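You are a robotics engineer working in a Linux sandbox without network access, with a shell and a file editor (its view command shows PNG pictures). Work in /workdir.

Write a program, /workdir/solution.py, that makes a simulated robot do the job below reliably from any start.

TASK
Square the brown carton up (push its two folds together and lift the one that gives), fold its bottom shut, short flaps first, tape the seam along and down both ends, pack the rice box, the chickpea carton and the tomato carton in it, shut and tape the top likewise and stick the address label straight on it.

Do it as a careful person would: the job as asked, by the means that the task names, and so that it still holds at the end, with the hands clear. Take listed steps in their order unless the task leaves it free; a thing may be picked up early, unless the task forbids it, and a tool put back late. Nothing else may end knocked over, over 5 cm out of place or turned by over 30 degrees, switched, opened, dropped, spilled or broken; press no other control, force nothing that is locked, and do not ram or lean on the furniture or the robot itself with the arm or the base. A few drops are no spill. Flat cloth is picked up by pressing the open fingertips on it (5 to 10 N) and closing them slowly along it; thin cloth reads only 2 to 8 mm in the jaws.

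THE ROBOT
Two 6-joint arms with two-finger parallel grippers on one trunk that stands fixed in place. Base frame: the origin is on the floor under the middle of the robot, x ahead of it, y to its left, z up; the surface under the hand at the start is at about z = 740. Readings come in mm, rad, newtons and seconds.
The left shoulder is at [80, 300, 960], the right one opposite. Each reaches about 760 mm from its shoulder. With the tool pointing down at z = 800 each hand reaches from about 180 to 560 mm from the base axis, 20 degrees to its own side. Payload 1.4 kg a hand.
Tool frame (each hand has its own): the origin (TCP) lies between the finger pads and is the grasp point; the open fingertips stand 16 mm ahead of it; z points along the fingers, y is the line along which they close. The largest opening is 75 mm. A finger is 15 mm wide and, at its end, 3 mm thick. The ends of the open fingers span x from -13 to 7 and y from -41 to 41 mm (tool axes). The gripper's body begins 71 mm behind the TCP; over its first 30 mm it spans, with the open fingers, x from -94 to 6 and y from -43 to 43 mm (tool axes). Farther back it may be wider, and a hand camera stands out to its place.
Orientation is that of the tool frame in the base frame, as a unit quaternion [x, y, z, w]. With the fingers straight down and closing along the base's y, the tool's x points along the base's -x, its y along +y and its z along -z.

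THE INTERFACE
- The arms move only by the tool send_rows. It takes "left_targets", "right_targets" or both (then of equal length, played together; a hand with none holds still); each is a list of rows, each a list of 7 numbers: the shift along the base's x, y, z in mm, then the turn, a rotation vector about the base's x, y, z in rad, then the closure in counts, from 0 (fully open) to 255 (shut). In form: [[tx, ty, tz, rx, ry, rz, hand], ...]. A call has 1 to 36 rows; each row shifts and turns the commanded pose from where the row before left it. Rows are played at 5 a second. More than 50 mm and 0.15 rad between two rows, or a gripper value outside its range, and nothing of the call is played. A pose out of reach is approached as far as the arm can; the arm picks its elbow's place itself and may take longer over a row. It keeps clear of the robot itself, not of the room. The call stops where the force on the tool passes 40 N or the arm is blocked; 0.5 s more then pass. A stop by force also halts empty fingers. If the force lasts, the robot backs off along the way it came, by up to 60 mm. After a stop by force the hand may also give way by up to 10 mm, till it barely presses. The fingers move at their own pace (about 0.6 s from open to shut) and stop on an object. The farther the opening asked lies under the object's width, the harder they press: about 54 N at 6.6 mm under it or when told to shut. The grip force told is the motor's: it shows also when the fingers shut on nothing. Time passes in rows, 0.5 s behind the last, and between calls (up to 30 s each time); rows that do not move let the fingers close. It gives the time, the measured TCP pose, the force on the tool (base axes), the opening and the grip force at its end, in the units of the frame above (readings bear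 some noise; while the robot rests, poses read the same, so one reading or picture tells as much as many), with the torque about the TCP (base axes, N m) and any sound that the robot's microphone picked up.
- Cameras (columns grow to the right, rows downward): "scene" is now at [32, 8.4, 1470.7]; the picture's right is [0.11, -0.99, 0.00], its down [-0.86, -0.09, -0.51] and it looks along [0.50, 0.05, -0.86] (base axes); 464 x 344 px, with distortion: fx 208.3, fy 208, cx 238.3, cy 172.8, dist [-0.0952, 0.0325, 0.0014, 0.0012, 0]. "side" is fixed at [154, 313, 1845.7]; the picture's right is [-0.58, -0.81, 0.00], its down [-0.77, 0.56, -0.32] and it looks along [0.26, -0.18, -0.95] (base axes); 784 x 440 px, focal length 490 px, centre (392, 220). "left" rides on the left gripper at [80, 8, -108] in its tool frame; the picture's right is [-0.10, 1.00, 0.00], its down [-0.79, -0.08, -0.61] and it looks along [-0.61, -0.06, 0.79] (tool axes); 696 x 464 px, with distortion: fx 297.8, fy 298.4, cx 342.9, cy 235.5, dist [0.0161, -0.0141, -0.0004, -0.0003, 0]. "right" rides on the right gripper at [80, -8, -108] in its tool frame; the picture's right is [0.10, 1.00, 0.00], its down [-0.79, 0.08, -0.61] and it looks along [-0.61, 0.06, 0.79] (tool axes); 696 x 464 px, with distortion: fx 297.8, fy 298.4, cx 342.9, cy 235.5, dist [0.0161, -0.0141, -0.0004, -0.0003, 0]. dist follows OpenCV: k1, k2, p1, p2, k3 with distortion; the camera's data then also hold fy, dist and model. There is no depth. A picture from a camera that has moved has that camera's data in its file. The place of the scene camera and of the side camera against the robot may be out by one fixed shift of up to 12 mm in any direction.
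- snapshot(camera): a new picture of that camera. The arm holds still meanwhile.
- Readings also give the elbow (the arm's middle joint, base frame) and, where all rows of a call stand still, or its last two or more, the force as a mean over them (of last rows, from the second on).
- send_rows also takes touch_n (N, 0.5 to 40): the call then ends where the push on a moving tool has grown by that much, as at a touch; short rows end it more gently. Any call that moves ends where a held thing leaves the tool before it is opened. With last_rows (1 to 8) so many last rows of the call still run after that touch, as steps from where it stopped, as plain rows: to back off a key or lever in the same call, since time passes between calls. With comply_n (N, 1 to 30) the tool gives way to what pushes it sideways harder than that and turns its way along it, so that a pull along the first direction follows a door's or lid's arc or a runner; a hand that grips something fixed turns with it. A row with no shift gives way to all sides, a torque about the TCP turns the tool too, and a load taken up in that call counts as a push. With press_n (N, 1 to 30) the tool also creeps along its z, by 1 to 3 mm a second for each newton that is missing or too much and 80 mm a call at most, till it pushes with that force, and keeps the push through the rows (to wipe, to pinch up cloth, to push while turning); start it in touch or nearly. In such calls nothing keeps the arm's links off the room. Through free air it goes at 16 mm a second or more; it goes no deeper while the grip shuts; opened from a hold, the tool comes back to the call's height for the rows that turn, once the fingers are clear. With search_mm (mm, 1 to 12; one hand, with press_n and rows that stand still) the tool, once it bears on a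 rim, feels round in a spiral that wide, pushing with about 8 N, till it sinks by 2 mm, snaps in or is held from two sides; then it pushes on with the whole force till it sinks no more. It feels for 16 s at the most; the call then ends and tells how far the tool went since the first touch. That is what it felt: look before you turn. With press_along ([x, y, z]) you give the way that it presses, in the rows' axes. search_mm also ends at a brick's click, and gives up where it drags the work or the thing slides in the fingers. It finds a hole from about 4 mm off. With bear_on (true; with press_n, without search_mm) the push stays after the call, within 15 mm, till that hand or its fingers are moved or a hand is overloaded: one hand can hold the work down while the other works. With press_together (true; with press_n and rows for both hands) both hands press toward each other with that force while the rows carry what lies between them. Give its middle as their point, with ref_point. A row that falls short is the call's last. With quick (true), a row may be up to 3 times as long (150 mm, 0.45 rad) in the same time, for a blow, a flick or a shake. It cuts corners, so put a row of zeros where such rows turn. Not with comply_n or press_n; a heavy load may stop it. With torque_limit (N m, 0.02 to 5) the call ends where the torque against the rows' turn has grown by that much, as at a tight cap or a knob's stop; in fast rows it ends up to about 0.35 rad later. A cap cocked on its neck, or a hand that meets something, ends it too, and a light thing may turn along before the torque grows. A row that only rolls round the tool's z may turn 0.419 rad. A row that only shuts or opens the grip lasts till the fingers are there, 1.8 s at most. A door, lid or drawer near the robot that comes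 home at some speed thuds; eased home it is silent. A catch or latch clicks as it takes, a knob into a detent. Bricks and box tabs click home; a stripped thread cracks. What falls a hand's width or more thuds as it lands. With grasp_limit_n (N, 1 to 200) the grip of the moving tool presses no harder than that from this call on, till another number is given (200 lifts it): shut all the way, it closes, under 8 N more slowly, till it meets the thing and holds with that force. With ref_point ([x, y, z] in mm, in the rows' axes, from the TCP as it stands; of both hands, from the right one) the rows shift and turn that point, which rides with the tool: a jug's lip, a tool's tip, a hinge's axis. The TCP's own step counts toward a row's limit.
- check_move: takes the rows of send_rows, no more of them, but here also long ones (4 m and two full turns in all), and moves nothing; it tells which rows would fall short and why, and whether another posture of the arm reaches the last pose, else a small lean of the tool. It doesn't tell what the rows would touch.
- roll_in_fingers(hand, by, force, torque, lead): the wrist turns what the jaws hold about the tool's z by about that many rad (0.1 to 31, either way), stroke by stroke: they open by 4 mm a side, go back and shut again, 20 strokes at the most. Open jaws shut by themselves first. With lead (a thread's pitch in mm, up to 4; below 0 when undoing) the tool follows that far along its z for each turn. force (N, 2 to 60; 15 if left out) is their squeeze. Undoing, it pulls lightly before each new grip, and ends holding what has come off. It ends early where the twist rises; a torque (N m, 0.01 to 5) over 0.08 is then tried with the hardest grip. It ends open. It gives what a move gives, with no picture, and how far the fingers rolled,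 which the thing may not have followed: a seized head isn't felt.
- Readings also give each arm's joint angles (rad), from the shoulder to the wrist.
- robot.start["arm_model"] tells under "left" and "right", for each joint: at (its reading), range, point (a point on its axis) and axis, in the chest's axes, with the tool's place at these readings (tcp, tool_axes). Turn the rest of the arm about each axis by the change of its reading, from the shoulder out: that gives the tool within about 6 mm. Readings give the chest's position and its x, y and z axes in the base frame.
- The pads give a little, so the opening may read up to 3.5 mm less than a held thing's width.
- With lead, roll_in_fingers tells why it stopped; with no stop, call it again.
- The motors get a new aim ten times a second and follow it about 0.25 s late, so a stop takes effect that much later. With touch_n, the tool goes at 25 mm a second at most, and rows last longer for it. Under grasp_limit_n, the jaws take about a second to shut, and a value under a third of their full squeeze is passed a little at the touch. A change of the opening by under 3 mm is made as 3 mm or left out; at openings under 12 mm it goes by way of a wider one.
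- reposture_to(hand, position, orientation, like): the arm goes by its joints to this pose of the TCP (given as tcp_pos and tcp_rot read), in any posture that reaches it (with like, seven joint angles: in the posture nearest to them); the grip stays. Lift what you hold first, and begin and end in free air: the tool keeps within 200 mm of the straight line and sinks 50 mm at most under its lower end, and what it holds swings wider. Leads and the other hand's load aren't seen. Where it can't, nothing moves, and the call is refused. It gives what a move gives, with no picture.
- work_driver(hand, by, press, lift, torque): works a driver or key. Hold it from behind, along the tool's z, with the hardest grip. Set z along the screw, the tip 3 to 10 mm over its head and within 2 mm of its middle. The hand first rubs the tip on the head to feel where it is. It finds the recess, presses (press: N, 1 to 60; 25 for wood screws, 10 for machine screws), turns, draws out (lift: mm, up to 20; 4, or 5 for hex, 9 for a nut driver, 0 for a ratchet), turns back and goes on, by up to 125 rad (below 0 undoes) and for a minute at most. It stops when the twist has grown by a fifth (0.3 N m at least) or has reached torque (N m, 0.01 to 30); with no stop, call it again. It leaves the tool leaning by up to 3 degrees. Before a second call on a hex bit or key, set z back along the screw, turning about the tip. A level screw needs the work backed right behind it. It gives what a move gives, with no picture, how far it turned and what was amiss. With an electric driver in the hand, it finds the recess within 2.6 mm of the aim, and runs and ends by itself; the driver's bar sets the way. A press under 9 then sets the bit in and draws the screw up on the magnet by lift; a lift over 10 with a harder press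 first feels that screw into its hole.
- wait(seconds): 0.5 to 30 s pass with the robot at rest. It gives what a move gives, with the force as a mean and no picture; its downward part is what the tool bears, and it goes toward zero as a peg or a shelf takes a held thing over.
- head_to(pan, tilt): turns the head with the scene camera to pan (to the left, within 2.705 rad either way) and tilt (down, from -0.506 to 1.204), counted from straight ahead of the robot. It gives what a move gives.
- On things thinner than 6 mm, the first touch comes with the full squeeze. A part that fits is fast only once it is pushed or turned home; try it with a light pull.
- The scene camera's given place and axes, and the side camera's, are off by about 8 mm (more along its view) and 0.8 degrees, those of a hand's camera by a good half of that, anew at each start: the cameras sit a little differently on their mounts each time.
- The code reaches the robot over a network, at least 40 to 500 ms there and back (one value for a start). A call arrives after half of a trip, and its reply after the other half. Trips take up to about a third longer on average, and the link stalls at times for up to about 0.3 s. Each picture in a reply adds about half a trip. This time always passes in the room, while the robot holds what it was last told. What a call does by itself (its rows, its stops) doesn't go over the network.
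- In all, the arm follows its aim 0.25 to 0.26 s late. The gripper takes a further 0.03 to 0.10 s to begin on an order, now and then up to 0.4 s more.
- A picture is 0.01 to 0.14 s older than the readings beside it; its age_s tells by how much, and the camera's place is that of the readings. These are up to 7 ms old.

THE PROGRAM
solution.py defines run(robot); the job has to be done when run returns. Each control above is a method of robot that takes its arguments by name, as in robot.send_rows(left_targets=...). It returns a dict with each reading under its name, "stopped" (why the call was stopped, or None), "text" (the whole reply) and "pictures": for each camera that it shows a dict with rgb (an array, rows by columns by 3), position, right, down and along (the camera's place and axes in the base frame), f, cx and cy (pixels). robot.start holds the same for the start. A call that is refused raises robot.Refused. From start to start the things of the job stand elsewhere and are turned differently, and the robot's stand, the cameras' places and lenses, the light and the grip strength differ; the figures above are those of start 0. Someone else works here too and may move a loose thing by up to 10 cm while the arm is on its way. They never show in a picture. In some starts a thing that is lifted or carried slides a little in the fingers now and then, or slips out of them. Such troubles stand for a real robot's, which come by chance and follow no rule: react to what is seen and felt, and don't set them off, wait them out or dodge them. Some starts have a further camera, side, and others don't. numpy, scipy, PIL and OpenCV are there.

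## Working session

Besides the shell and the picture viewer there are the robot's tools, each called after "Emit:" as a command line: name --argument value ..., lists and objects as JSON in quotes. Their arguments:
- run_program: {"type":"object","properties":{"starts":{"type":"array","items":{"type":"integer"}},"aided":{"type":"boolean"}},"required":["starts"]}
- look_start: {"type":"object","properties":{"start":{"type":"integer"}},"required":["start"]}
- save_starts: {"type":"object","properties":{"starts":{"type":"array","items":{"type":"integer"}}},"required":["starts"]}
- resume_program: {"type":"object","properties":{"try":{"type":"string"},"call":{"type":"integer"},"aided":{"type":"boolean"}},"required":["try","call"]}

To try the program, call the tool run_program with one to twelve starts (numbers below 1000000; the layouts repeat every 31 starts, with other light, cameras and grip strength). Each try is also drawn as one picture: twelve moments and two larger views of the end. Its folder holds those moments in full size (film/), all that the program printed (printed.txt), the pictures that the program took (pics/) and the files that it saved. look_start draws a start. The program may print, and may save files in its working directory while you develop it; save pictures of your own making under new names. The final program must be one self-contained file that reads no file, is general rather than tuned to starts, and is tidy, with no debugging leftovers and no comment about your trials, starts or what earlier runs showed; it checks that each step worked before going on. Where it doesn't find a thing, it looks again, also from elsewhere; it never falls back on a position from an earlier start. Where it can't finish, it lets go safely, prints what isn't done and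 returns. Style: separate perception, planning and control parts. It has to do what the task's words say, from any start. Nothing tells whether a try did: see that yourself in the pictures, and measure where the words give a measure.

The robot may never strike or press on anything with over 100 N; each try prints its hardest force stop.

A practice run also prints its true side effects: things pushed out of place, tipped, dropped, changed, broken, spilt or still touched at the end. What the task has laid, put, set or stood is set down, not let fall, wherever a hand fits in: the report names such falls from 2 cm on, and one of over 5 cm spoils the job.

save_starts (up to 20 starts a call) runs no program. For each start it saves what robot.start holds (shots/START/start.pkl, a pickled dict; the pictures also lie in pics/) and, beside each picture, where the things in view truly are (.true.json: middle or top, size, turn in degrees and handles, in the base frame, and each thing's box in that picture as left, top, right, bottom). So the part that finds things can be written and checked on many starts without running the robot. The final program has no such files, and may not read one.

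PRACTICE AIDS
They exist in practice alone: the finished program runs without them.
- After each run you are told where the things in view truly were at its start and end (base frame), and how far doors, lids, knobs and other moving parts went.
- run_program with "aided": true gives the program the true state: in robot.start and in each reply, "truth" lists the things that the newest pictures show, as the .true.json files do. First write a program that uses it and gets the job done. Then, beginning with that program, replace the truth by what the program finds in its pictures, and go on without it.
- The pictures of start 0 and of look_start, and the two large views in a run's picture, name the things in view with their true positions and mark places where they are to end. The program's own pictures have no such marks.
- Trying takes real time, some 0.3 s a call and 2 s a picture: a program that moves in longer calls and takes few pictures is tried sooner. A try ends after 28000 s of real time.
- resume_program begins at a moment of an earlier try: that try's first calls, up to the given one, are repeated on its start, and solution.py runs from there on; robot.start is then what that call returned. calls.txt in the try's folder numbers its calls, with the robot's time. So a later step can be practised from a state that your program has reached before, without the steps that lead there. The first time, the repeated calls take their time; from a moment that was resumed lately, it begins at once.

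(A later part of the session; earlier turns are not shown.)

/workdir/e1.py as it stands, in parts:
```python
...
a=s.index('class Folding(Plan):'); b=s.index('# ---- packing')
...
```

```bash
cd /workdir && cat src/14_eyes.py
```

```text
# ---------------------------------------------------------------- perception: finding the things

# The cameras are checked on the robot itself: on its top, and on the end of a finger (tool frame, y from its pad).
PLATFORM = Box((45, 0, 892), (224, 816, 0)).corners()[::2]
FINGER_END = np.array([(5.4, 0, 16), (-2.7, 0, 16), (5.4, 2.6, 16), (-26, 0, -10), (6, 7.6, -10), (6, 0, -10)])
COLOUR_OF = {RICE: "orange", CHICKPEA: "yellow", TOMATO: "red"}
STRIPE = 9.0  # an item's face is pale along one edge


def appearance(name, pose, size):
    """Pairs of a colour and the solids that show it, each hiding those before it; the last is the sharpest."""
    def box(centre, measures):
        return Box(centre, measures).moved(pose).corners()

    if name == GUN:
        roll = compose(pose, (GUN_PARTS[1].centre, np.eye(3)))
        return [("orange", [disc(roll[0], 55, roll[1], 48)]),
                ("red", [box((-89, -16.7, 0), (128, 23, 34)), disc(roll[0] + 26 * roll[1][:, 2], 37, roll[1])])]
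    if name == FEEDER:
        return [("dark", [box((0, 26, -39), (106, 108, 72))]), ("white", [box((0, 0, 0), LABEL + (0,))[::2]])]
    return [(COLOUR_OF[name], [box((0, 0, 0), size)])]


def layers_of(name, pose, size, evidence):
    """The same with the evidence for each colour; an item also has to stand out from what is around it."""
    layers = [(evidence[colour], solids) for colour, solids in appearance(name, pose, size)]
    if name in ITEMS:
        return [(-layers[0][0], [Box((0, 0, 0), size + vec(44, 44, 0)).moved(pose).corners()])] + layers
    return layers


def evidence_for(name, colours, rim):
    if name in ITEMS:
        return {COLOUR_OF[name]: colours.filled(COLOUR_OF[name], rim, rim)}
    if name == FEEDER:
        return {"dark": colours["dark"], "white": colours.filled("white", rim + 3)}
    return {colour: colours.filled(colour, 3) for colour in ("orange", "red")}


def placed(x):
    """A pose from x, y, heading and height, and from two tilts if they are given."""
    return vec(x[0], x[1], x[3]), turn(EZ, x[2]) @ pose_of([0, 0, 0, *x[4:], 0, 0, 0])[1]


def parameters(pose):
    return vec(pose[0][0], pose[0][1], heading(pose[1][:, 0]), pose[0][2])


class Eyes:
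    """Looks with the head's camera and the hands' ones, and tells the room what it finds."""
    TILT = 1.1

    def __init__(self, hands, room):
        self.hands, self.room = hands, room
        self.mounts, self.greys, self.pan = {}, {}, None
        self.brown = None  # where the scene camera sees the carton's colour without the carton

    def scene(self, pan=0.0):
        if pan != self.pan:
            self.hands.robot.head_to(pan=pan, tilt=self.TILT)
            self.count()  # DEV
            self.pan = pan
        picture = self.hands.picture("scene")
        if "scene" not in self.mounts:
            self.check_head(View(picture, 1.0))
        view = View(picture, 1.0, self.mounts["scene"])
        return view, Colours(view, view.covered(self.arms(), 10), self.greys["scene"])

    def hand_view(self, hand):
        view = View(self.hands.picture(hand), 0.6, self.mounts[hand])
        return view, Colours(view, self.behind_fingers(view, hand), self.greys[hand])

    def behind_fingers(self, view, hand):
        return view.covered(self.hands.spheres(hand)[:2 * len(FINGER) + 12], 1)

    def arms(self):
        """Spheres that fill both arms down to their feet."""
        feet = [np.append(ARM[hand].base + EZ * height, 45) for hand in HANDS for height in (-40, 70)]
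        return np.vstack([whole_arm(hand, self.hands.spheres(hand)) for hand in HANDS] + feet)

    # ---- the first look

    def survey(self):
        self.mounts.pop("scene", None)
        view, colours = self.scene()
        self.room.edge = self.table_edge(view, colours)
        self.room.carton = self.flat_carton(view, colours)
        self.room.poses.clear()
        for name in (GUN, FEEDER, *ITEMS):
            self.find(name, (view, colours))
        things = self.room.carton.solids() + [solid for name in self.room.poses for solid in self.solids(name)]
        before_table = view.on_level(view.pixels(), TABLE)[..., 0] < self.room.edge + 6
        brown = (colours["card"] > -0.2) & colours.known & (cv2.dilate(view.mask(things), np.ones((9, 9))) == 0)
        self.brown = before_table | (cv2.dilate(brown.astype(np.uint8), np.ones((3, 3))) > 0)

    def check_head(self, view):
        warm, hidden = view.rgb @ vec(1.5, 0, -1), view.covered(self.arms(), 0) | ~view.inside
        evidence = (1.7 - warm / np.median(warm[~hidden & (view.mask([PLATFORM]) > 0)])) * ~hidden
        self.calibrate("scene", view, hidden, evidence, [PLATFORM], (7, 7, 10, 0.6, 0.6, 0.6))

    def check_hand(self, hand):
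        view, (p, R) = View(self.hands.picture(hand), 0.6), self.hands.pose(hand)
        ends = [(FINGER_END + EY * self.hands.opening(hand) / 2) * vec(1, side, 1) @ R.T + p for side in (1, -1)]
        self.calibrate(hand, view, self.behind_fingers(view, hand) | ~view.inside, -1.2 * np.log(view.rgb.sum(2) + 20),
                       ends, (4, 4, 5, 0.45, 0.45, 0.45))

    def calibrate(self, camera, view, hidden, evidence, solids, leeway):
        """Finds how a camera sits on its mount, and how it shows the grey table."""
        def shown(error):
            p, R = compose(compose(view.told, inverse(pose_of(error))), inverse(view.told))
            return [solid @ R.T + p for solid in solids]

        mount, found = snap(view, evidence.astype(np.float32), shown, np.zeros(6), leeway, 13)
        print('   mount', camera, mount, round(found, 2))  # DEV
        pixels = view.rgb[(view.mask([Box((520, 0, TABLE), (300, 900, 0)).corners()]) > 0) & ~hidden]
        warm = (pixels[:, 0] - pixels[:, 2]) / (pixels[:, 0] + pixels[:, 2] + 10)
        pixels = pixels[warm < np.percentile(warm, 10) + 0.08]
        self.greys[camera] = np.median(pixels[pixels[:, 1] > 0.7 * np.median(pixels[:, 1])], 0)
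        self.mounts[camera] = mount if found > 0.25 else np.zeros(6)

    @staticmethod
    def table_edge(view, colours):
        share = np.mean(view.sample(colours["grey"], grid((206, -400, TABLE), 2 * EX, 4 * EY, 140, 200)) > 0, 1)
        return 206.0 + 2 * np.argmax(np.minimum(share[:-12], share[12:]) > 0.15)

    def flat_carton(self, view, colours):
        card, grey = colours["card"], colours["grey"]

        def look(x):
            carton = Carton(x[:2], x[2], flat=True)
            return [(grey, [Box(carton.box.centre, 2 * carton.box.half + (50, 50, 0), x[2]).corners()]), (card, carton.solids())]

        _, mean, x = search(view, look, [(450, 80, psi) for psi in range(50, 135, 8)], 70)
        x, found = snap(view, card, lambda x: look(x)[1][1], x, (20, 20, 5), 7)
        print('   flat carton', x, round(mean, 2), round(found, 2))  # DEV
        if mean < 0.4 or found < 0.35:
            raise Failure("the flat carton is not to be seen")
        return Carton(x[:2], x[2], flat=True)

    # ---- loose things

    def solids(self, name):
        return [solid for _, solids in appearance(name, self.room.poses[name], self.room.sizes.get(name)) for solid in solids]

    def on_table(self, name, sight=None):
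        """Looks for a thing all over the table; the head turns if it does not show straight ahead."""
        aside = 0.6 * SIDE[HAND_FOR.get(name, "left")]
        far_out = name in self.room.poses and abs(self.room.poses[name][0][1]) > 660
        pans = (aside, 0.0, -aside) if far_out else (0.0, aside, -aside)
        return any(self.locate(name, *(sight if sight and not pan else self.scene(pan))) for pan in pans)

    def find(self, name, sight=None):
        if not self.on_table(name, sight):
            raise Failure("the %s is not to be seen" % name)

    def locate(self, name, view, colours):
        room, size = self.room, self.room.sizes.get(name)
        height = TABLE + (GUN_HEIGHT if name == GUN else FEEDER_HEIGHT if name == FEEDER else size[2] / 2)
        others = [solid for other in room.poses if other != name and (name == GUN or other not in ITEMS) for solid in self.solids(other)]
        free = (view.mask(others + (room.carton.solids() if room.carton_in_way else [])) == 0) \
            & (np.abs(view.on_level(view.pixels(), height)[..., 0] - room.edge - 230) < 330)
        evidence = {colour: image * free for colour, image in evidence_for(name, colours, 2).items()}

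        def look(x):
            return layers_of(name, placed(x), size, evidence)

        turns = range(-175, 180 if name == GUN else 0, 10)
        x = search(view, look, [(450, y, yaw, height) for y in (-450, 0, 450) for yaw in turns], 90)[2]
        _, mean, x = search(view, look, [x + vec(0, 0, yaw, 0) for yaw in range(-12, 13, 3)], 6)
        x, _ = snap(view, look(x)[-1][0], lambda x: look(x)[-1][1], x, (10, 10, 4, 0.01), 3)
        coloured = slide(view, look(x)[-1:], 0)[1]
        self.told(name, x, mean, coloured)  # DEV
        outline = np.vstack([solid for _, solids in look(x)[-2 + (name in ITEMS):] for solid in solids])
        if mean < {GUN: 0.3, FEEDER: 0.45}.get(name, 0.55) or coloured < 0.05 or not view.shows(outline):
            return False
        if name in ITEMS and name in room.poses:
            before = heading(room.poses[name][1][:, 0])
            x[2] = before + wrap(x[2] - before, 180)
        room.poses[name] = placed(x)
        return True

    def close_up(self, hand, name, within):
        """A thing's pose as the hand's readings would have it, or None if it is not so near to where it was thought to be."""
        view, colours = self.hand_view(hand)
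        size, evidence, guess = self.room.sizes.get(name), evidence_for(name, colours, 10), parameters(self.room.poses[name])
        heights, leeway = (range(-21, 22, 7), (8, 2.5, 2.5)) if name == GUN else ((0,), (6, 1.5, 1.5))
        _, mean, x = search(view, lambda x: layers_of(name, placed(x), size, evidence),
                            [guess + vec(0, 0, yaw, height) for yaw in (-12, -6, 0, 6, 12) for height in heights], 40)
        if name in ITEMS:
            size, evidence = size - STRIPE * EY, {COLOUR_OF[name]: colours.filled(COLOUR_OF[name], 5)}
        evidence = layers_of(name, placed(x), size, evidence)[-1][0]

        def solids(x):
            return appearance(name, placed(x), size)[-1][1]

        x, found = snap(view, evidence, solids, np.append(x, (0, 0)), (12, 12, 6, *leeway), 15)
        p, R = placed(x)
        if name in ITEMS:
            bands = [np.median(view.sample(view.rgb[..., 1], grid(p + R @ (size * vec(-0.3, side / 2, 0.5)), R[:, 0] * 2,
                                                                  R[:, 1] * side, 30, 19)), 0) for side in (1, -1)]
            pale = [np.mean(band[1:6]) - np.mean(band[12:]) for band in bands]
            p = p + R[:, 1] * STRIPE / 2 * np.sign(pale[0] - pale[1])
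        self.told(name, np.concatenate([p[:2], x[2:]]), mean, found)  # DEV
        if found < 0.3 or mean + found < 0.8 or np.linalg.norm(x[:2] - guess[:2]) > within:
            return None
        return p, turn(EZ, x[2])

    def label_close_up(self, guess):
        """The same for the label on its feeder, which lies level: a tilt that it shows is one of the hand."""
        view, colours = self.hand_view("left")
        evidence, guess = evidence_for(FEEDER, colours, 0), parameters(guess)
        _, mean, x = search(view, lambda x: layers_of(FEEDER, placed(x), None, evidence),
                            [guess + vec(0, 0, 0, height) for height in range(-28, 29, 7)], 40)
        x, found = snap(view, evidence["white"], lambda x: appearance(FEEDER, placed(x), None)[-1][1],
                        np.append(x, (0, 0)), (12, 12, 4, 10, 2.5, 2.5), 7)
        self.told(FEEDER, x, mean, found)  # DEV
        if found < 0.55 or np.linalg.norm(x[:2] - guess[:2]) > 35:
            return None
        (p, R), level, tip = placed(x), turn(EZ, x[2]), self.hands.tip("left")
        return tip + level @ R.T @ (p - tip), level

    def share(self, hand, colour, solid):
        """How much of a solid shows a colour, and not in deep shade, to a hand's camera."""
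        view, colours = self.hand_view(hand)
        mask = view.mask([solid])
        return np.sum((colours.filled(colour, 5) > 0) * (colours["dark"] < -0.3) * mask) / max(mask.sum(), 1)

    # ---- the carton

    def card(self, view, colours):
        things = view.mask([solid for name in self.room.poses for solid in self.solids(name)])
        return colours["card"] * (~self.brown & (things == 0))

    def fit_carton(self, view, evidence, carton, reach=45, again=2):
        """The carton where it shows best near its expected place: the evidence for it, whether it is plain, and the carton."""
        def at(x):
            return carton.but(xy=x[:2], psi=x[2], skew=x[3])

        def solids(x):
            return at(x).solids()

        skews = (0,) if not carton.limp else (8, 22) if carton.tip == 0 else (-12, 0, 12)
        guesses = [(*carton.centre[:2], carton.psi + yaw * bool(reach), skew) for yaw in (0, -9, 9, -20, 20) for skew in skews]
        x = search(view, lambda x: [(evidence, solids(x))], guesses, reach)[2]
        x, found = snap(view, evidence, solids, x, (10, 10, 4, 15), 6)
        score, mean, _ = slide(view, [(evidence, solids(x))], 0)
        self.told_carton(at(x), x, score, mean, found)  # DEV
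        if abs(x[2] - carton.psi) > 14 and again:
            return self.fit_carton(view, evidence, at(x), reach, again - 1)
        return score, mean > 0.45 and found > 0.35, at(x)

    def face(self, view, corner, along, across):
        """A strip of a face of the carton: how bright it is, and how much warmer its middle is than its sides."""
        r, _, b = np.moveaxis(view.sample(view.rgb, grid(corner, along / 54, across / 40, 55, 41)) / self.greys["scene"], -1, 0)
        warm = (r - b) / (r + b + 0.08)
        return np.median(r[:, :12]), warm[:, 17:24].mean(1) - np.median(warm[:, [0, 1, 39, 40]])

    def right_way_up(self, view, c):
        """An open top is dark, and the tape shows on the face where it is."""
        if c.flat or c.short:
            return True
        depth, corner = np.ptp(c.box.corners() @ c.ahead), c.box.centre * vec(1, 1, 0) - c.left * 80 + EZ * c.box.corners()[:, 2].max()
        light, top = self.face(view, corner - c.ahead * 65, c.left * 160, c.ahead * 130)
        near = self.face(view, corner - c.ahead * depth / 2 - EZ * 25, c.left * 160, -EZ * 127)[1]
        print('     faces', c.tip, round(light, 2), round(np.median(top), 2), round(np.median(near), 2))  # DEV
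        return (light < 0.96) == c.open and (c.tip % 180 or (np.median(near) > 0.13) == (c.tip == 360)) and \
            (np.median(top) > 0.13) == ((c.tip, c.shut) in ((90, 1), (270, 2)))

    def find_carton(self, *states):
        """Finds the carton in the likeliest of these states. Gives the number of that one, or None if it does not show."""
        view, colours = self.scene()
        evidence = self.card(view, colours)
        for reach in (45, 130):
            fits = [self.fit_carton(view, evidence, state, reach) for state in states or [self.room.carton]]
            best = int(np.argmax([score * (1 + (len(fits) > 1 and self.right_way_up(view, c))) for score, _, c in fits]))
            if fits[best][1]:
                self.room.carton = fits[best][2]
                return best
        return None

    def carton_moved(self):
        """Whether the carton, which the arms may hide in part, is clearly elsewhere than it was seen before."""
        view, colours = self.scene()
        evidence, before = self.card(view, colours), self.room.carton
        there = self.fit_carton(view, evidence, before, 0)
        score, _, now = self.fit_carton(view, evidence, before)
        return now.distance(before) > 14 and (score > there[0] + 0.05 * abs(score) or there[1] and there[2].distance(before) > 14)

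    def find_roller(self, carton, centre):
        """How far along the seam and ahead of it the gun's roller is, by the black end that it turns to the camera."""
        view = self.scene()[0]

        def arc(radius, angles):
            return [(carton.left * np.sin(a) - EZ * np.cos(a)) * radius - carton.ahead * 25 for a in np.radians(angles)]

        places = grid(centre - carton.left * 24 - carton.ahead * 30, carton.left * 1.5, carton.ahead * 1.5, 33, 41)
        light = np.log(view.rgb[..., 0] + 8)
        black, beside = ([view.sample(light, places + d) for d in points] for points in (
            arc(6, (-70, -25, 25, 70)), arc(21, (-60, -30, 0, 30, 60))))
        contrast = cv2.GaussianBlur(np.mean(beside, 0) - np.mean(black, 0), (5, 5), 0) * (1 - 0.25 * np.linspace(-1, 1, 41) ** 2)
        best = np.unravel_index(np.argmax(contrast), contrast.shape)
        self.told_roller(carton, places[best], contrast[best])  # DEV
        return carton.offsets(places[best])[:2] if contrast[best] > 0.5 else None

    def taped_share(self):
        """How much of the upper seam has tape on both its sides."""
        view, c = self.scene()[0], self.room.carton
        share = np.mean(self.face(view, c.point(-108, -60, c.rim), c.left * 216, c.ahead * 120)[1] > 0.13)
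        print('   taped', round(share, 2))  # DEV
        return share

    def find_label(self):
        """The label's offsets on the carton's top and its angle to the seam, or None if it is not there."""
        view, colours = self.scene()
        c, white = self.room.carton, colours.filled("white", 5)

        def solids(x):
            return appearance(FEEDER, placed([*x, c.rim]), None)[-1][1]

        white = np.where(view.mask(c.solids()) > 0, white, -1).astype(np.float32)
        _, mean, x = search(view, lambda x: [(white, solids(x))], [(*c.centre[:2], c.psi + yaw) for yaw in range(0, 180, 10)], 30)
        x, _ = snap(view, white, solids, x, (10, 10, 6), 3)
        found = np.append(c.offsets(np.append(x[:2], 0))[:2], wrap(x[2] - c.psi - 90, 180))
        print('   label', found, round(mean, 2))  # DEV
        return found if mean > 0.4 else None
```

```bash
cd /workdir && python3 - <<'E'
from PIL import Image
ims=[Image.open(f'runs/101_start368/p{n:03d}_scene.jpg') for n in (6,8)]
ims+=[Image.open(f'runs/101_start366/p{n:03d}_scene.jpg') for n in (206,)]
ims+=[Image.open(f'runs/101_start373/p{n:03d}_scene.jpg') for n in (313,)]
w,h=ims[0].size
W=Image.new('RGB',(w*4,h*4))
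for i,im in enumerate(ims): W.paste(im.resize((w*2,h*2),Image.BICUBIC),((i%2)*w*2,(i//2)*h*2))
W.save('v/a.png')
E
awk '/^=== MARK/{k=$5} k==6' runs/101_start366/log.txt | cut -c1-170 | head -70
```

```text
=== MARK 167 step 6 tape the bottom t 382
168 picture scene
   saw tape [ 443 -589   32] [0.78, 0.73] ERR [-0.8  6.1 -0. ] 1
170 picture scene
   saw tape [ 445 -591   32] [0.72, 0.66] ERR [ 1.4  4.1 -0. ] 1
172 picture scene
   C=0 tip 90 [ 455.6 -107.4] 98.8  (50.0, 50.0) (6564 0.82 0.73)  
    plan Taking 1.0
173 t390.0 | r [416 -629 839] e[0.6 1.5 1.4] r[0 0 0] F[-1 0 0] o59.5 
174 picture right
   saw tape [ 438 -603   31] [0.77, 0.86] ERR [-5.6 -7.9 -1.1] 0
175 t391.8 | r [408 -641 811] e[-0.7 -0.3 -0.4] r[0 0 0] F[-1 1 0] o59.5 
176 picture right
   saw tape [ 438 -602   31] [0.7, 0.79] ERR [-6.4 -7.4 -2.4] 0
177 t393.5 | r [408 -640 797] e[-0.1 -0.2 0.1] r[0 0 0] F[1 0 0] o59.5 
178 t396.1 | r [408 -640 759] e[0. 0. 0.] r[0 0 0] F[0 0 0] o59.5 TOUCH2r
   table felt 3.7
179 t397.1 | r [408 -640 765] e[-0.8 0.9 -2.4] r[0 0 0] F[0 -2 0] o59.5 
180 t399.1 | r [408 -640 765] e[0.9 -1.4 -0.6] r[0 0 0] F[-1 0 1] o22.0 
181 t400.5 | r [413 -638 841] e[-5.5 -3.9 -8. ] r[-1 2 0] F[0 0 -5] o21.7 
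    plan Taping 0.86
182 t407.6 | r [573 -412 996] e[0. 0. 0.] r[0 0 0] F[0 -1 -1] o0.0 stopped in row 31 (right hand): the held thing left the tool; the commanded pose is now the measured on
!!! Dropped('the right hand lost what it held')
183 t408.8 | r [553 -414 1031] e[0.7 0. 0. ] r[0 0 0] F[1 -1 -1] o0.0 
184 t412.4 | r [135 -565 990] e[-0.4 -0.1 -0.5] r[0 0 0] F[2 -1 0] o0.0 
185 picture scene
   saw tape [ 620 -305  129] [0.4, 0.6] 
186 picture scene
   C=0 tip 90 [445.3 -55. ] 113.4  (50.0, 50.0) (6521 0.84 0.84) (6514 0.84 0.84)  
    plan Carrying 0.97
187 t419.4 | l [373 103 901] e[0.2 0.3 -0.1] r[0 0 0] F[0 -1 0] o0.0 
188 t424.4 | r [506 -218 898] e[-0.5 0.3 0.4] r[0 0 0] F[-2 0 0] o0.0 
189 picture scene
   moved=False tip 90 [445.4 -55.6] 113.0  (50.0, 50.0) (6561 0.85 0.83) (6561 0.85 0.83) ERR [ 2.5 -3.1] 0.4 miss 2 bbf=49 btf=1 bw=92 fbf=53 ftf=1 lbf=94 ltf=1 lw=87 rb
190 t426.0 | l [385 75 901] e[-0.6 0.1 0.4] r[0 0 0] F[0 1 0] o0.0 | r [494 -190 898] e[-0.  0.3 -0. ] r[0 0 0] F[2 0 1] o0.0 
191 t428.0 | l [390 64 896] e[0. 0. 0.] r[0 0 0] F[-2 4 0] o0.0 | r [493 -178 895] e[0. 0. 0.] r[0 0 0] F[2 -4 0] o0.0 
192 t429.5 | l [403 52 902] e[0. 0. 0.] r[0 0 0] F[-3 5 -1] o0.0 | r [488 -196 907] e[0. 0. 0.] r[0 0 0] F[3 -5 0] o0.0 
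193 t430.9 | l [434 23 900] e[0. 0. 0.] r[0 0 0] F[-4 8 -1] o0.0 | r [476 -234 907] e[0. 0. 0.] r[0 0 0] F[2 -8 0] o0.0 
194 t432.3 | l [445 15 888] e[0. 0. 0.] r[0 0 0] F[-1 7 2] o0.0 | r [475 -244 894] e[0. 0. 0.] r[0 0 0] F[1 -6 2] o0.0 
195 t433.1 | l [446 15 886] e[0. 0. 0.] r[0 0 0] F[-2 8 3] o0.0 | r [476 -244 893] e[0. 0. 0.] r[0 0 0] F[2 -6 1] o0.0 
   spans [240 239 239 239 238]
196 t435.3 | l [441 61 901] e[-1.5 -14.6 10.3] r[-4 -1 -2] F[1 0 -1] o0.0 | r [470 -286 898] e[-14.  13.6  1.1] r[3 3 3] F[-1 0 0] o0.0 
197 picture scene
   C=0 tip 90 [ 449.1 -114.4] 96.2  (50.0, 50.0) (6168 0.85 0.80) ERR [ 2.7 -2.7] 0.0 miss 2 bbf=49 btf=0 bw=92 fbf=52 ftf=0 lbf=94 ltf=1 lw=87 rbf=96
198 t440.9 | l [135 565 990] e[0.5 0.8 0.1] r[0 0 0] F[0 -1 -2] o0.0 
199 t445.1 | r [135 -565 990] e[-0.3 0.4 -0.6] r[0 0 0] F[0 0 0] o0.0 
200 picture scene
   saw tape [ 807 -503  -46] [0.14, 0.27] 
202 picture scene
   saw tape [ 813 -495  -45] [0.13, 0.26] 
204 picture scene
   saw tape [ 614 -369  -53] [0.18, 0.03] 
!!! Failure('the tape gun is not to be seen')
206 picture scene
   C=0 tip 90 [ 448.7 -114.3] 96.6  (50.0, 50.0) (6091 0.83 0.84)  
207 picture scene
   saw tape [ 807 -503  -46] [0.13, 0.26] 
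209 picture scene
   saw tape [ 820 -503  -45] [0.14, 0.24] 
211 picture scene
   saw tape [ 616 -372  -55] [0.21, 0.04] 
!!! Failure('the tape gun is not to be seen')
213 picture scene
   C=0 tip 90 [ 448.8 -114.5] 96.5  (50.0, 50.0) (6075 0.83 0.84)  
214 picture scene
   saw tape [ 808 -505  -47] [0.13, 0.26] 
216 picture scene
   saw tape [ 547 -232  -81] [0.06, -0.0] 
218 picture scene
   saw tape [ 616 -373  -55] [0.2, 0.04] 
```

View /workdir/v/a.png

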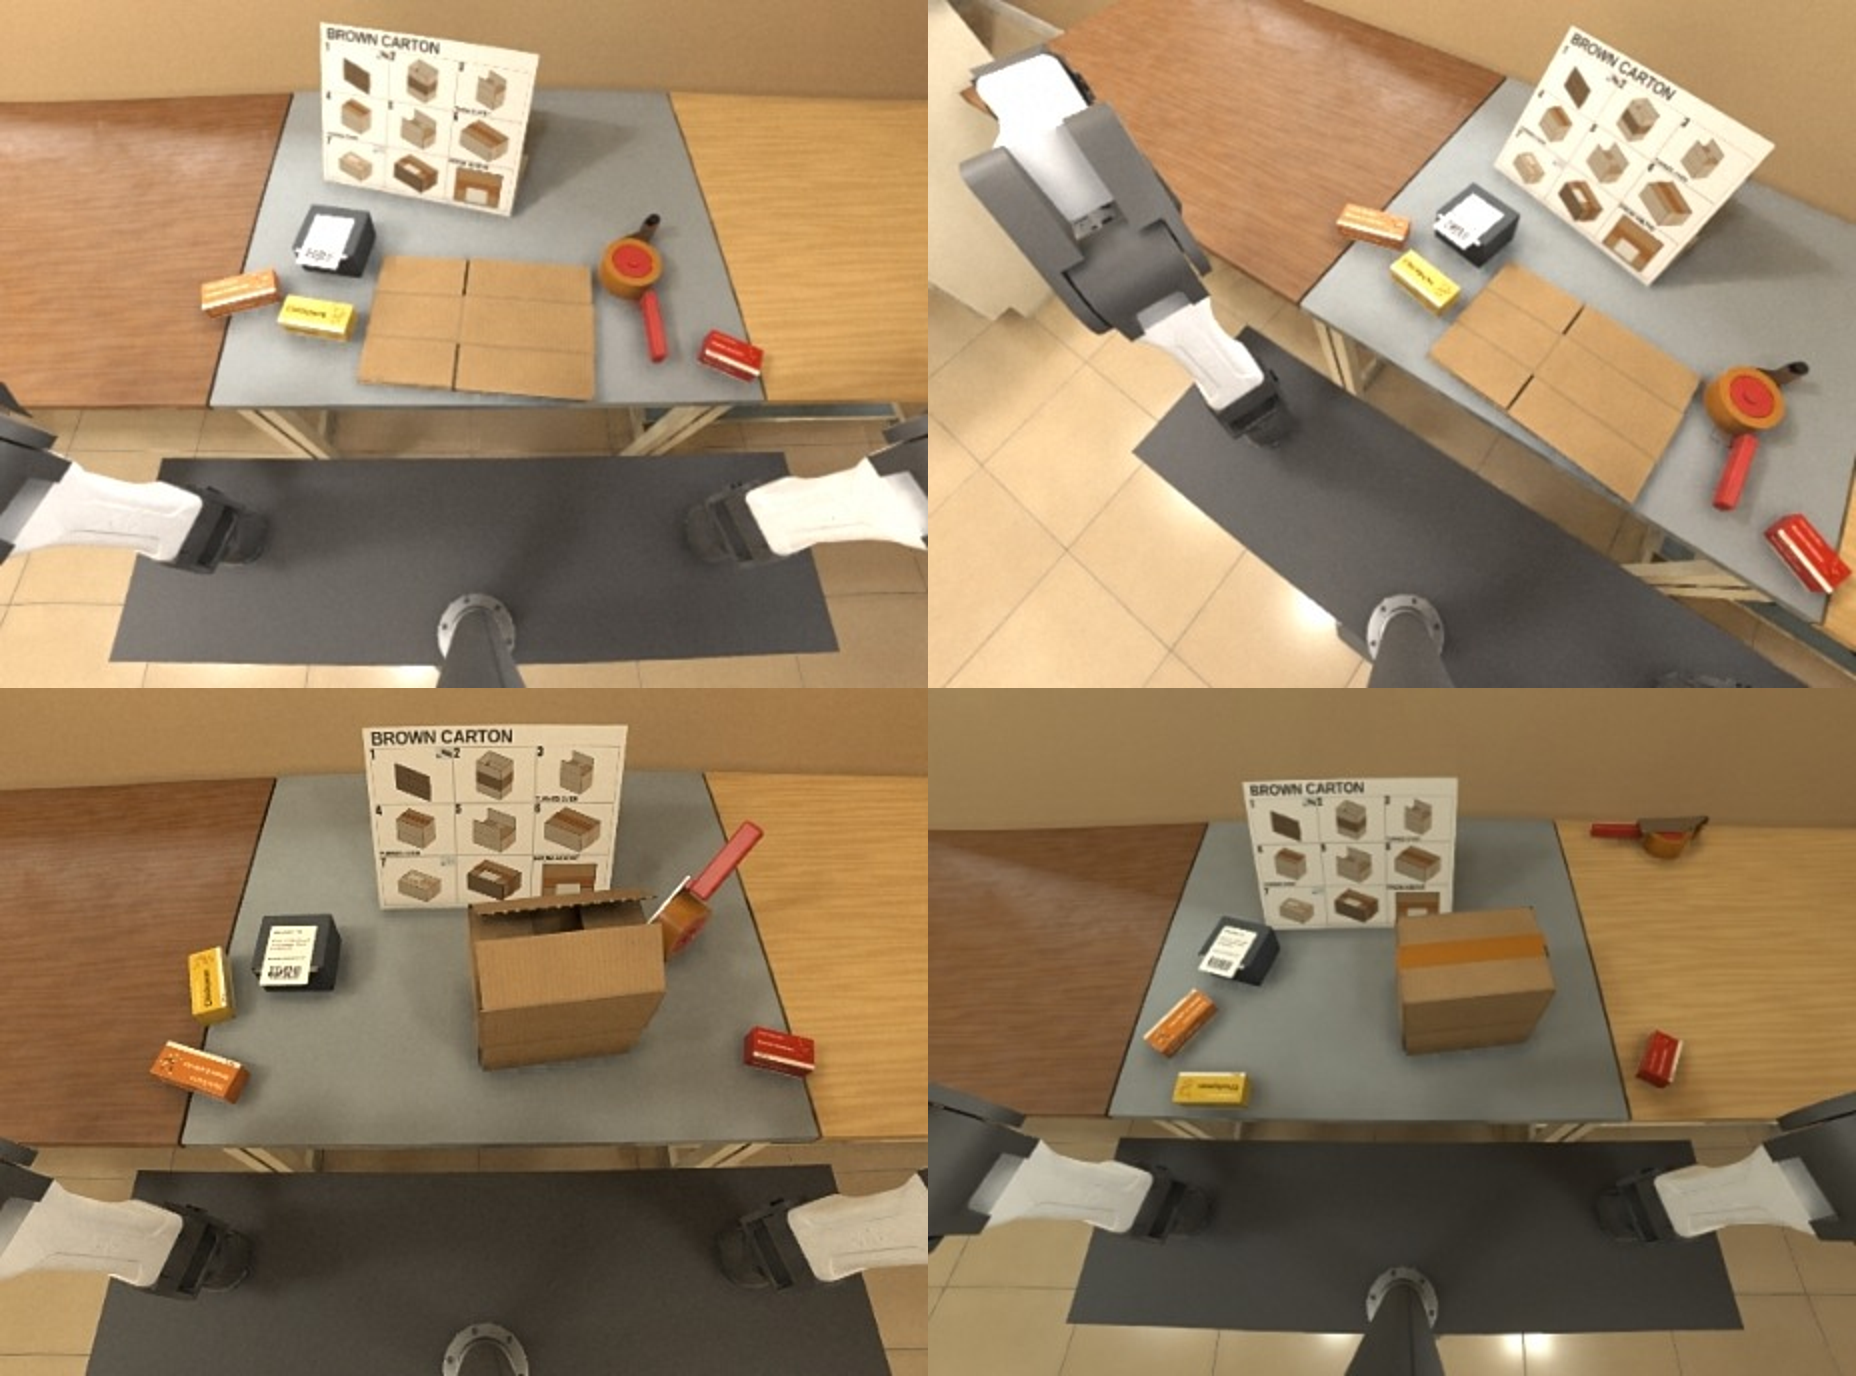

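```bash
cd /workdir && awk '/^=== MARK/{k=$5} k==6' runs/101_start373/log.txt | cut -c1-200 | sed -n 10,175p | grep -v "^   saw tape" 
```

```text
192 t427.8 | r [541 -512 806] e[1.3 -0.6 -0.2] r[0 0 0] F[-3 2 0] o59.7 
193 picture right
194 t429.5 | r [543 -512 794] e[-0.5 0.7 0.3] r[0 0 0] F[2 -1 0] o59.7 
195 t432.1 | r [542 -512 756] e[0. 0. 0.] r[0 0 0] F[0 0 1] o59.7 TOUCH2r
   table felt 3.3
196 t433.1 | r [543 -512 762] e[-0.4 -1. -1.9] r[0 0 0] F[1 0 0] o59.7 
197 t435.1 | r [543 -512 762] e[-2.9 -0.1 -1.5] r[0 1 0] F[0 1 0] o21.9 
198 t436.4 | r [547 -519 839] e[-1.5 0.9 -6.2] r[1 1 0] F[4 0 -3] o30.8 
    plan Taping 0.39
199 t444.4 | r [565 -401 1010] e[-1.2  0. -24.7] r[2 4 0] F[0 0 -4] o21.9 
200 t445.7 | r [565 -401 968] e[-4.8  1.6 -21.1] r[2 5 0] F[0 0 -3] o21.9 
201 t448.4 | r [566 -401 914] e[-2.  0.5 -12. ] r[1 3 0] F[-2 0 -1] o21.9 
     roller [-212.2   97.1 -175.8] off [  0.    0.  -17.3]
202 picture scene
     ROLLER seen [-216.7  103.1 -175.8] 0.19 true [-216.7  154.9 -172. ] carton off [-5.7  0.1] 1.7
203 t451.8 | r [473 -375 1108] e[-0.8 -1.4 -22.1] r[1 4 0] F[0 0 -5] o21.9 
204 t458.3 | l [449 -43 1018] e[0.7 -0.7 0.8] r[0 0 0] F[-3 2 -1] o75.1 
205 t461.3 | l [441 -31 925] e[6.6 -13.6 17.3] r[-5 -2 -1] F[-2 2 13] o74.5 
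206 t462.5 | l [435 -21 914] e[11.9 -22.3 26.1] r[-7 -4 -2] F[-2 4 21] o74.5 
207 t463.5 | l [435 -21 913] e[11.9 -21.8 26.3] r[-7 -4 -2] F[-2 2 20] o74.5 
208 t464.7 | r [472 -352 1099] e[-1.7  3.1 -21.9] r[1 5 1] F[0 0 -4] o21.9 
     roller [-155.    -0.9   -0.7] off [  0.    0.  -17.3]
209 picture scene
     ROLLER seen [-131.   -17.4   -0.7] 0.05 true [-155.9   57.8    0.2] carton off [-5.4  1. ] 1.5
210 t466.6 | r [472 -352 1048] e[-4.  3.5 -20.8] r[1 5 0] F[0 0 -4] o21.9 
     roller [-154.5   -2.1  -50. ] off [  0.    0.  -17.3]
211 t468.1 | r [471 -324 1049] e[-4.6 -1.5 -20.4] r[0 5 -1] F[2 -1 -5] o21.9 
     roller [-132.7   -0.8  -49.4] off [  0.    0.  -17.3]
212 t469.7 | r [467 -306 1044] e[-1.1 -22.3 -17.4] r[-6 3 -6] F[1 -5 -4] o21.9 
     roller [-127.9   -3.1  -47.5] off [  0.    0.  -17.3]
213 t472.5 | r [467 -298 1083] e[-0.4 -25.7 -20.3] r[-7 4 -7] F[0 -5 -5] o21.9 
     roller [-133.5   -2.9  -12.2] off [  7.6   0.  -17.3]
   NO RIP
214 t475.5 | r [471 -322 1049] e[-3.9 -1.4 -20.6] r[0 5 0] F[1 -2 -4] o21.9 
     roller [-139.5   -1.4  -49.9] off [  7.6   0.  -17.3]
215 t477.6 | r [465 -292 1044] e[1.2 -29. -15.1] r[-10  2 -8] F[1 -9 -4] o21.9 
     roller [-131.    -2.4  -47.1] off [  7.6   0.  -17.3]
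216 t480.2 | r [465 -291 1082] e[2.4 -30.3 -21.4] r[-10  3 -8] F[1 -7 -6] o21.9 
     roller [-130.5   -2.8  -13.9] off [  7.6   0.  -17.3]
217 t481.4 | l [447 -43 940] e[1.4 -2.9 6.3] r[-1 -1 0] F[0 3 7] o74.8 | r [470 -322 1083] e[-3.3 -2.9 -21.2] r[-1 5 -1] F[0 -1 -4] o21.9 
218 t482.7 | l [447 -43 985] e[-2. -0.4 0.5] r[0 0 0] F[0 0 -1] o75.1 
219 t489.3 | l [135 565 990] e[2.  0.9 -0.8] r[-1 0 0] F[0 1 1] o75.1 
220 t490.9 | r [470 -362 1193] e[-1.1  1.5 -20.8] r[1 4 0] F[-1 0 -5] o21.9 
!!! Failure('the tape does not run')
221 t492.1 | r [450 -361 1228] e[-1.3 -0.1 -20.2] r[1 5 0] F[0 0 -6] o21.9 
222 t499.4 | r [547 -519 834] e[-7.  7.6 -3.6] r[2 1 0] F[-5 2 -3] o21.9 
223 t500.8 | r [547 -519 780] e[-0.7 -5.4 1.1] r[-2 1 0] F[2 0 0] o21.9 
224 t501.7 | r [545 -525 781] e[0. 0. 0.] r[0 0 0] F[1 0 0] o21.9 TOUCH1r
   rests 19.200000000000045
225 t503.3 | r [545 -525 781] e[0.7 -0.4 0.2] r[0 0 0] F[-1 0 0] o59.7 
226 t504.3 | r [543 -512 837] e[-0.5 -0.7 -1.2] r[0 -1 0] F[2 0 0] o59.7 
227 t511.0 | r [135 -565 990] e[2.4 2.2 0.6] r[0 0 0] F[1 -2 1] o59.7 
228 picture scene
   C=0 tip 90 [463.3 -80.1] 86.6  (50.0, 50.0) (4162 0.77 0.75)  
    plan Carrying 1.0
229 t516.5 | l [469 94 901] e[0.4 1.9 2.1] r[0 0 0] F[0 0 1] o0.0 
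230 t520.2 | r [449 -253 901] e[-2.8 -2.2 -1.3] r[0 1 0] F[-1 0 1] o0.0 
231 picture scene
   moved=False tip 90 [463.6 -80. ] 86.7  (50.0, 50.0) (4281 0.79 0.76) (4281 0.79 0.76) ERR [-0.7  3.5] -0.6 miss 2 bbf=53 btf=1 bw=92 fbf=53 ftf=0 lbf=92 ltf=0 lw=87 rbf=92 rtf=0
232 t521.8 | l [468 64 901] e[-1.2 -1.1 -1.2] r[0 0 0] F[0 0 0] o0.0 | r [450 -223 901] e[1.9 1.1 2.1] r[0 -1 0] F[0 -1 0] o0.0 
233 t523.8 | l [470 52 895] e[0. 0. 0.] r[0 0 0] F[0 5 1] o0.0 | r [456 -212 899] e[0. 0. 0.] r[0 0 0] F[0 -5 1] o0.0 
234 t525.3 | l [457 36 902] e[0. 0. 0.] r[0 0 0] F[1 4 0] o0.0 | r [469 -228 909] e[0. 0. 0.] r[0 0 0] F[-1 -4 0] o0.0 
235 t526.7 | l [448 18 890] e[0. 0. 0.] r[0 0 0] F[-1 7 2] o0.0 | r [481 -243 896] e[0. 0. 0.] r[0 0 0] F[2 -6 2] o0.0 
236 t527.6 | l [449 18 885] e[0. 0. 0.] r[0 0 0] F[-1 8 1] o0.0 | r [482 -243 893] e[0. 0. 0.] r[0 0 0] F[0 -7 1] o0.0 
   spans [241 241 240 239]
237 t529.8 | l [441 61 901] e[-0.8 -12.3  9.2] r[-3 -1 -2] F[1 -1 0] o0.0 | r [474 -285 901] e[-9.9 12.5 5.5] r[4 3 1] F[-2 0 0] o0.0 
238 picture scene
   C=0 tip 90 [ 453.5 -104.9] 94.2  (50.0, 50.0) (4436 0.80 0.78) ERR [-0.9  5.1] -1.8 miss 2 bbf=53 btf=1 bw=92 fbf=53 ftf=0 lbf=92 ltf=0 lw=87 rbf=92 rtf=0
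239 t535.4 | l [135 565 990] e[-2.9 -0.7 0.7] r[0 0 0] F[0 0 0] o0.0 
240 t539.2 | r [135 -565 990] e[0. 0.9 0.3] r[0 0 0] F[0 2 -1] o0.0 
241 picture scene
242 picture scene
   C=0 tip 90 [ 452.9 -101.8] 94.9  (50.0, 50.0) (4300 0.77 0.71)  
    plan Taking 0.39
243 t546.7 | r [540 -516 839] e[-1.6 0.7 1.8] r[0 0 0] F[-4 1 -1] o59.7 
244 picture right
245 t548.5 | r [544 -526 807] e[0.6 -0.3 0.5] r[0 0 0] F[1 0 0] o59.7 
246 picture right
247 t550.1 | r [546 -527 794] e[1.1 -0.2 2.2] r[0 0 0] F[-1 0 0] o59.7 
248 t552.9 | r [547 -528 756] e[0. 0. 0.] r[0 0 0] F[-1 0 0] o59.7 TOUCH2r
   table felt 3.1
249 t553.8 | r [546 -527 762] e[0.3 -0.1 -4.5] r[0 0 0] F[0 0 -1] o59.7 
250 t555.8 | r [546 -527 762] e[0.4 -0.4 -1. ] r[0 0 0] F[1 0 2] o21.9 
251 t557.2 | r [550 -534 839] e[-6.6  8.4 -11.9] r[3 2 0] F[2 -1 -4] o21.9 
    plan Taping 0.63
252 t564.6 | r [576 -393 1010] e[-2.5  3.6 -22.4] r[1 3 1] F[1 -1 -5] o21.9 
253 t566.0 | r [576 -393 968] e[-3.6  0.9 -20.6] r[1 5 -1] F[0 0 -3] o21.9 
254 t568.8 | r [576 -392 907] e[0. 0. 0.] r[0 0 0] F[0 0 -1] o21.9 TOUCH2r
     roller [-206.2   96.6 -175.8] off [ 0.   0.  -9.4]
255 picture scene
     ROLLER seen [-224.2   98.1 -175.8] 0.45 true [-203.3   95.5 -173.8] carton off [-8.3  0.7] 1.1
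256 t572.3 | r [483 -371 1115] e[-2.4 -0.6 -18.9] r[0 4 0] F[-1 0 -4] o21.9 
257 t578.8 | l [448 -39 1018] e[1.2 1.3 2. ] r[0 0 0] F[-3 1 0] o75.1 
258 t581.8 | l [438 -27 925] e[6.2 -15.8 17.7] r[-5 -3 -1] F[-1 3 15] o74.5 
259 t583.0 | l [432 -18 914] e[12.2 -24.  26.3] r[-7 -4 -2] F[-2 3 21] o74.5 
260 t584.0 | l [432 -18 913] e[11.8 -23.4 26.2] r[-7 -4 -2] F[-2 3 21] o74.5 
261 t585.2 | r [481 -348 1106] e[-1.5  2.3 -21.1] r[1 5 0] F[2 -1 -4] o21.9 
     roller [-155.1    0.4    0.2] off [ 0.   0.  -9.4]
262 picture scene
     ROLLER seen [-155.1    1.9    0.2] 1.17 true [-151.2   -4.5    1.1] carton off [-8.4  2.2] 1.2
263 t587.1 | r [480 -348 1056] e[-0.9  1.7 -19.8] r[1 5 0] F[0 0 -5] o21.9 
     roller [-156.     1.6  -48.9] off [ 0.  -1.5 -9.4]
264 t588.7 | r [478 -320 1057] e[-0.6 -3.2 -20. ] r[-1 4 -1] F[1 -2 -5] o21.9 
     roller [-137.6    4.3  -50.8] off [ 0.  -1.5 -9.4]
265 t590.3 | r [473 -302 1051] e[3.7 -22.7 -13.4] r[-8 2 -6] F[2 -6 -4] o21.9 heard: rip
     roller [-133.2    1.   -47.4] off [ 0.  -1.5 -9.4]
266 t592.9 | r [473 -300 1089] e[2.9 -23.1 -16.3] r[-8 2 -6] F[1 -8 -5] o21.9 heard: rip, rip
     roller [-134.2   -1.5  -11.9] off [ 2.3 -1.5 -9.4]
267 t594.8 | r [477 -320 1104] e[-0.9 -4. -18.2] r[-1 4 -1] F[0 -2 -5] o21.9 
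     roller [-137.2    2.1    0.2] off [ 2.3 -1.5 -9.4]
268 t597.4 | r [475 -290 1130] e[-0.8  2.7 -20.6] r[0 5 0] F[1 0 -4] o21.9 
     roller [-99.1   0.9  24.8] off [ 2.3 -1.5 -9.4]
269 t598.8 | r [475 -290 1116] e[-0.9  2.9 -18.3] r[0 5 0] F[0 0 -4] o21.9 
     roller [-98.6   1.5  13.2] off [ 2.3 -1.5 -9.4]
270 t601.2 | r [470 -299 1076] e[4.  4.6 19. ] r[4 -3 0] F[0 1 3] o21.9 heard: rip
     roller [-106.8   -1.7    9.1] off [ 2.3 -1.5 -9.4]
271 picture scene
     ROLLER seen [-102.3   -1.7   12. ] 1.1 true [-95.6  -5.8  13.9] carton off [-8.5  2.7] 1.1
272 t605.1 | r [459 -181 1089] e[6.1 1.8 24.2] r[3 -5 -1] F[0 -1 4] o21.9 heard: rip, rip
     roller [-46.5   0.6  10.3] off [ -2.2  -1.5 -12.3]
273 t606.9 | l [448 -40 999] e[-1.3 -3.8 -3. ] r[0 0 0] F[0 0 0] o75.1 
274 t612.9 | l [135 565 990] e[1.2 1.9 -1.2] r[1 0 0] F[0 1 0] o75.1 
275 t616.7 | r [448  -1 1049] e[1.5 4.8 12.7] r[-5 -2 2] F[0 1 7] o21.9 heard: rip, rip
     roller [-29.    9.1  15.1] off [ -2.2  -1.5 -12.3]
276 t617.7 | r [448  -1 1049] e[1.6 5. 12.4] r[-5 -2 2] F[1 0 7] o21.9 
     roller [-29.2   9.2  15.1] off [ -2.2  -1.5 -12.3]
277 picture scene
     ROLLER seen [-26.2  -1.3  12. ] 1.26 true [-20.   -4.1  12.1] carton off [-8.5 -0.8] 1.3
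278 t619.8 | r [454  52 1052] e[0.1 -4.3 3.2] r[-8 0 0] F[0 -1 3] o21.9 heard: rip
     roller [11.3 -2.2 12.7] off [-5.2  9.  -9.2]
279 t620.8 | r [454  52 1052] e[0.1 -4.2 3.2] r[-8 0 -1] F[0 -2 4] o21.9 
     roller [11.7 -2.6 12.4] off [-5.2  9.  -9.2]
280 picture scene
     ROLLER seen [10.2 -4.1 12. ] 1.32 true [15.6 -4.8 11.5] carton off [-8.6 -1. ] 1.2
281 t623.7 | r [449 132 1004] e[0.4 -1.7 2.7] r[-11  0  0] F[0 -2 6] o21.9 heard: rip, rip
     roller [61.8 -1.  13. ] off [-3.7 10.5 -8.7]
282 t624.7 | r [449 132 1004] e[0.4 -1.6 2.7] r[-11  0  0] F[0 -1 6] o21.9 
     roller [61.9 -1.  13. ] off [-3.7 10.5 -8.7]
283 picture scene
     ROLLER seen [61.9 -4.  12. ] 1.32 true [67.4 -4.8 12.3] carton off [-8.5 -0.8] 1.3
284 t627.4 | r [446 193 948] e[1.5 -0.1 4.7] r[-12  0 -1] F[-1 -3 6] o21.9 heard: rip
     roller [109.4  -0.5  12.7] off [-3.7 13.5 -7.7]
285 t628.4 | r [446 193 948] e[1.5 -0.1 4.9] r[-12  0 -1] F[-1 -2 4] o21.9 
     roller [109.4  -0.5  12.9] off [-3.7 13.5 -7.7]
286 picture scene
     ROLLER seen [109.4  -3.5  12. ] 1.12 true [113.2  -1.8  12.8] carton off [-7.7 -0.4] 1.1
287 t637.9 | l [506 -128 975] e[-5.3 -0.3 3.3] r[0 0 0] F[-1 1 -1] o0.0 
288 t641.3 | l [466 -90 882] e[40.1 -35.9 51.5] r[-9 -12 -2] F[-2 3 19] o0.0 
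289 t642.3 | r [449 200 949] e[2.7 0.6 4.4] r[-12  0  0] F[-2 -1 5] o21.9 
     roller [117.1   2.5  10.2] off [-3.7 16.5 -6.8]
290 t644.1 | r [446 228 975] e[2.4 0.1 -5.3] r[2 1 0] F[-1 -3 -3] o21.9 heard: rip
     roller [145.7   1.3  18. ] off [-3.7 16.5 -6.8]
291 t645.5 | r [446 227 955] e[1.9 0.7 -5.3] r[2 1 0] F[-2 -2 -3] o21.9 
     roller [148.5   0.7 -15.2] off [-3.7 16.5 -6.8]
292 t646.5 | r [446 227 955] e[0.5 -0.7 -11.5] r[1 1 0] F[2 3 -6] o21.9 
     roller [146.7  -0.2 -19.6] off [-3.7 16.5 -6.8]
293 t647.9 | l [464 -75 877] e[44.2 -48.3 55.9] r[-12 -13 -4] F[-2 -1 19] o0.0 | r [448 212 955] e[-0.9 -0.2 -12.1] r[1 1 0] F[1 3 -5] o21.9 
294 t649.3 | r [449 198 952] e[-0.2 9.4 -9.2] r[4 0 3] F[0 4 -3] o21.9 heard: rip
     roller [126.7  -7.3 -17.2] off [-3.7 16.5 -6.8]
295 t650.5 | r [449 189 952] e[-2.7 16.3 -9.9] r[4 0 5] F[0 10 -4] o21.9 
     roller [133.6  -2.1 -18.4] off [-12.5  16.5  -6.8]
296 t652.1 | r [450 181 939] e[-3.6 19. -8.6] r[4 0 6] F[-1 9 -3] o21.9 heard: rip
```

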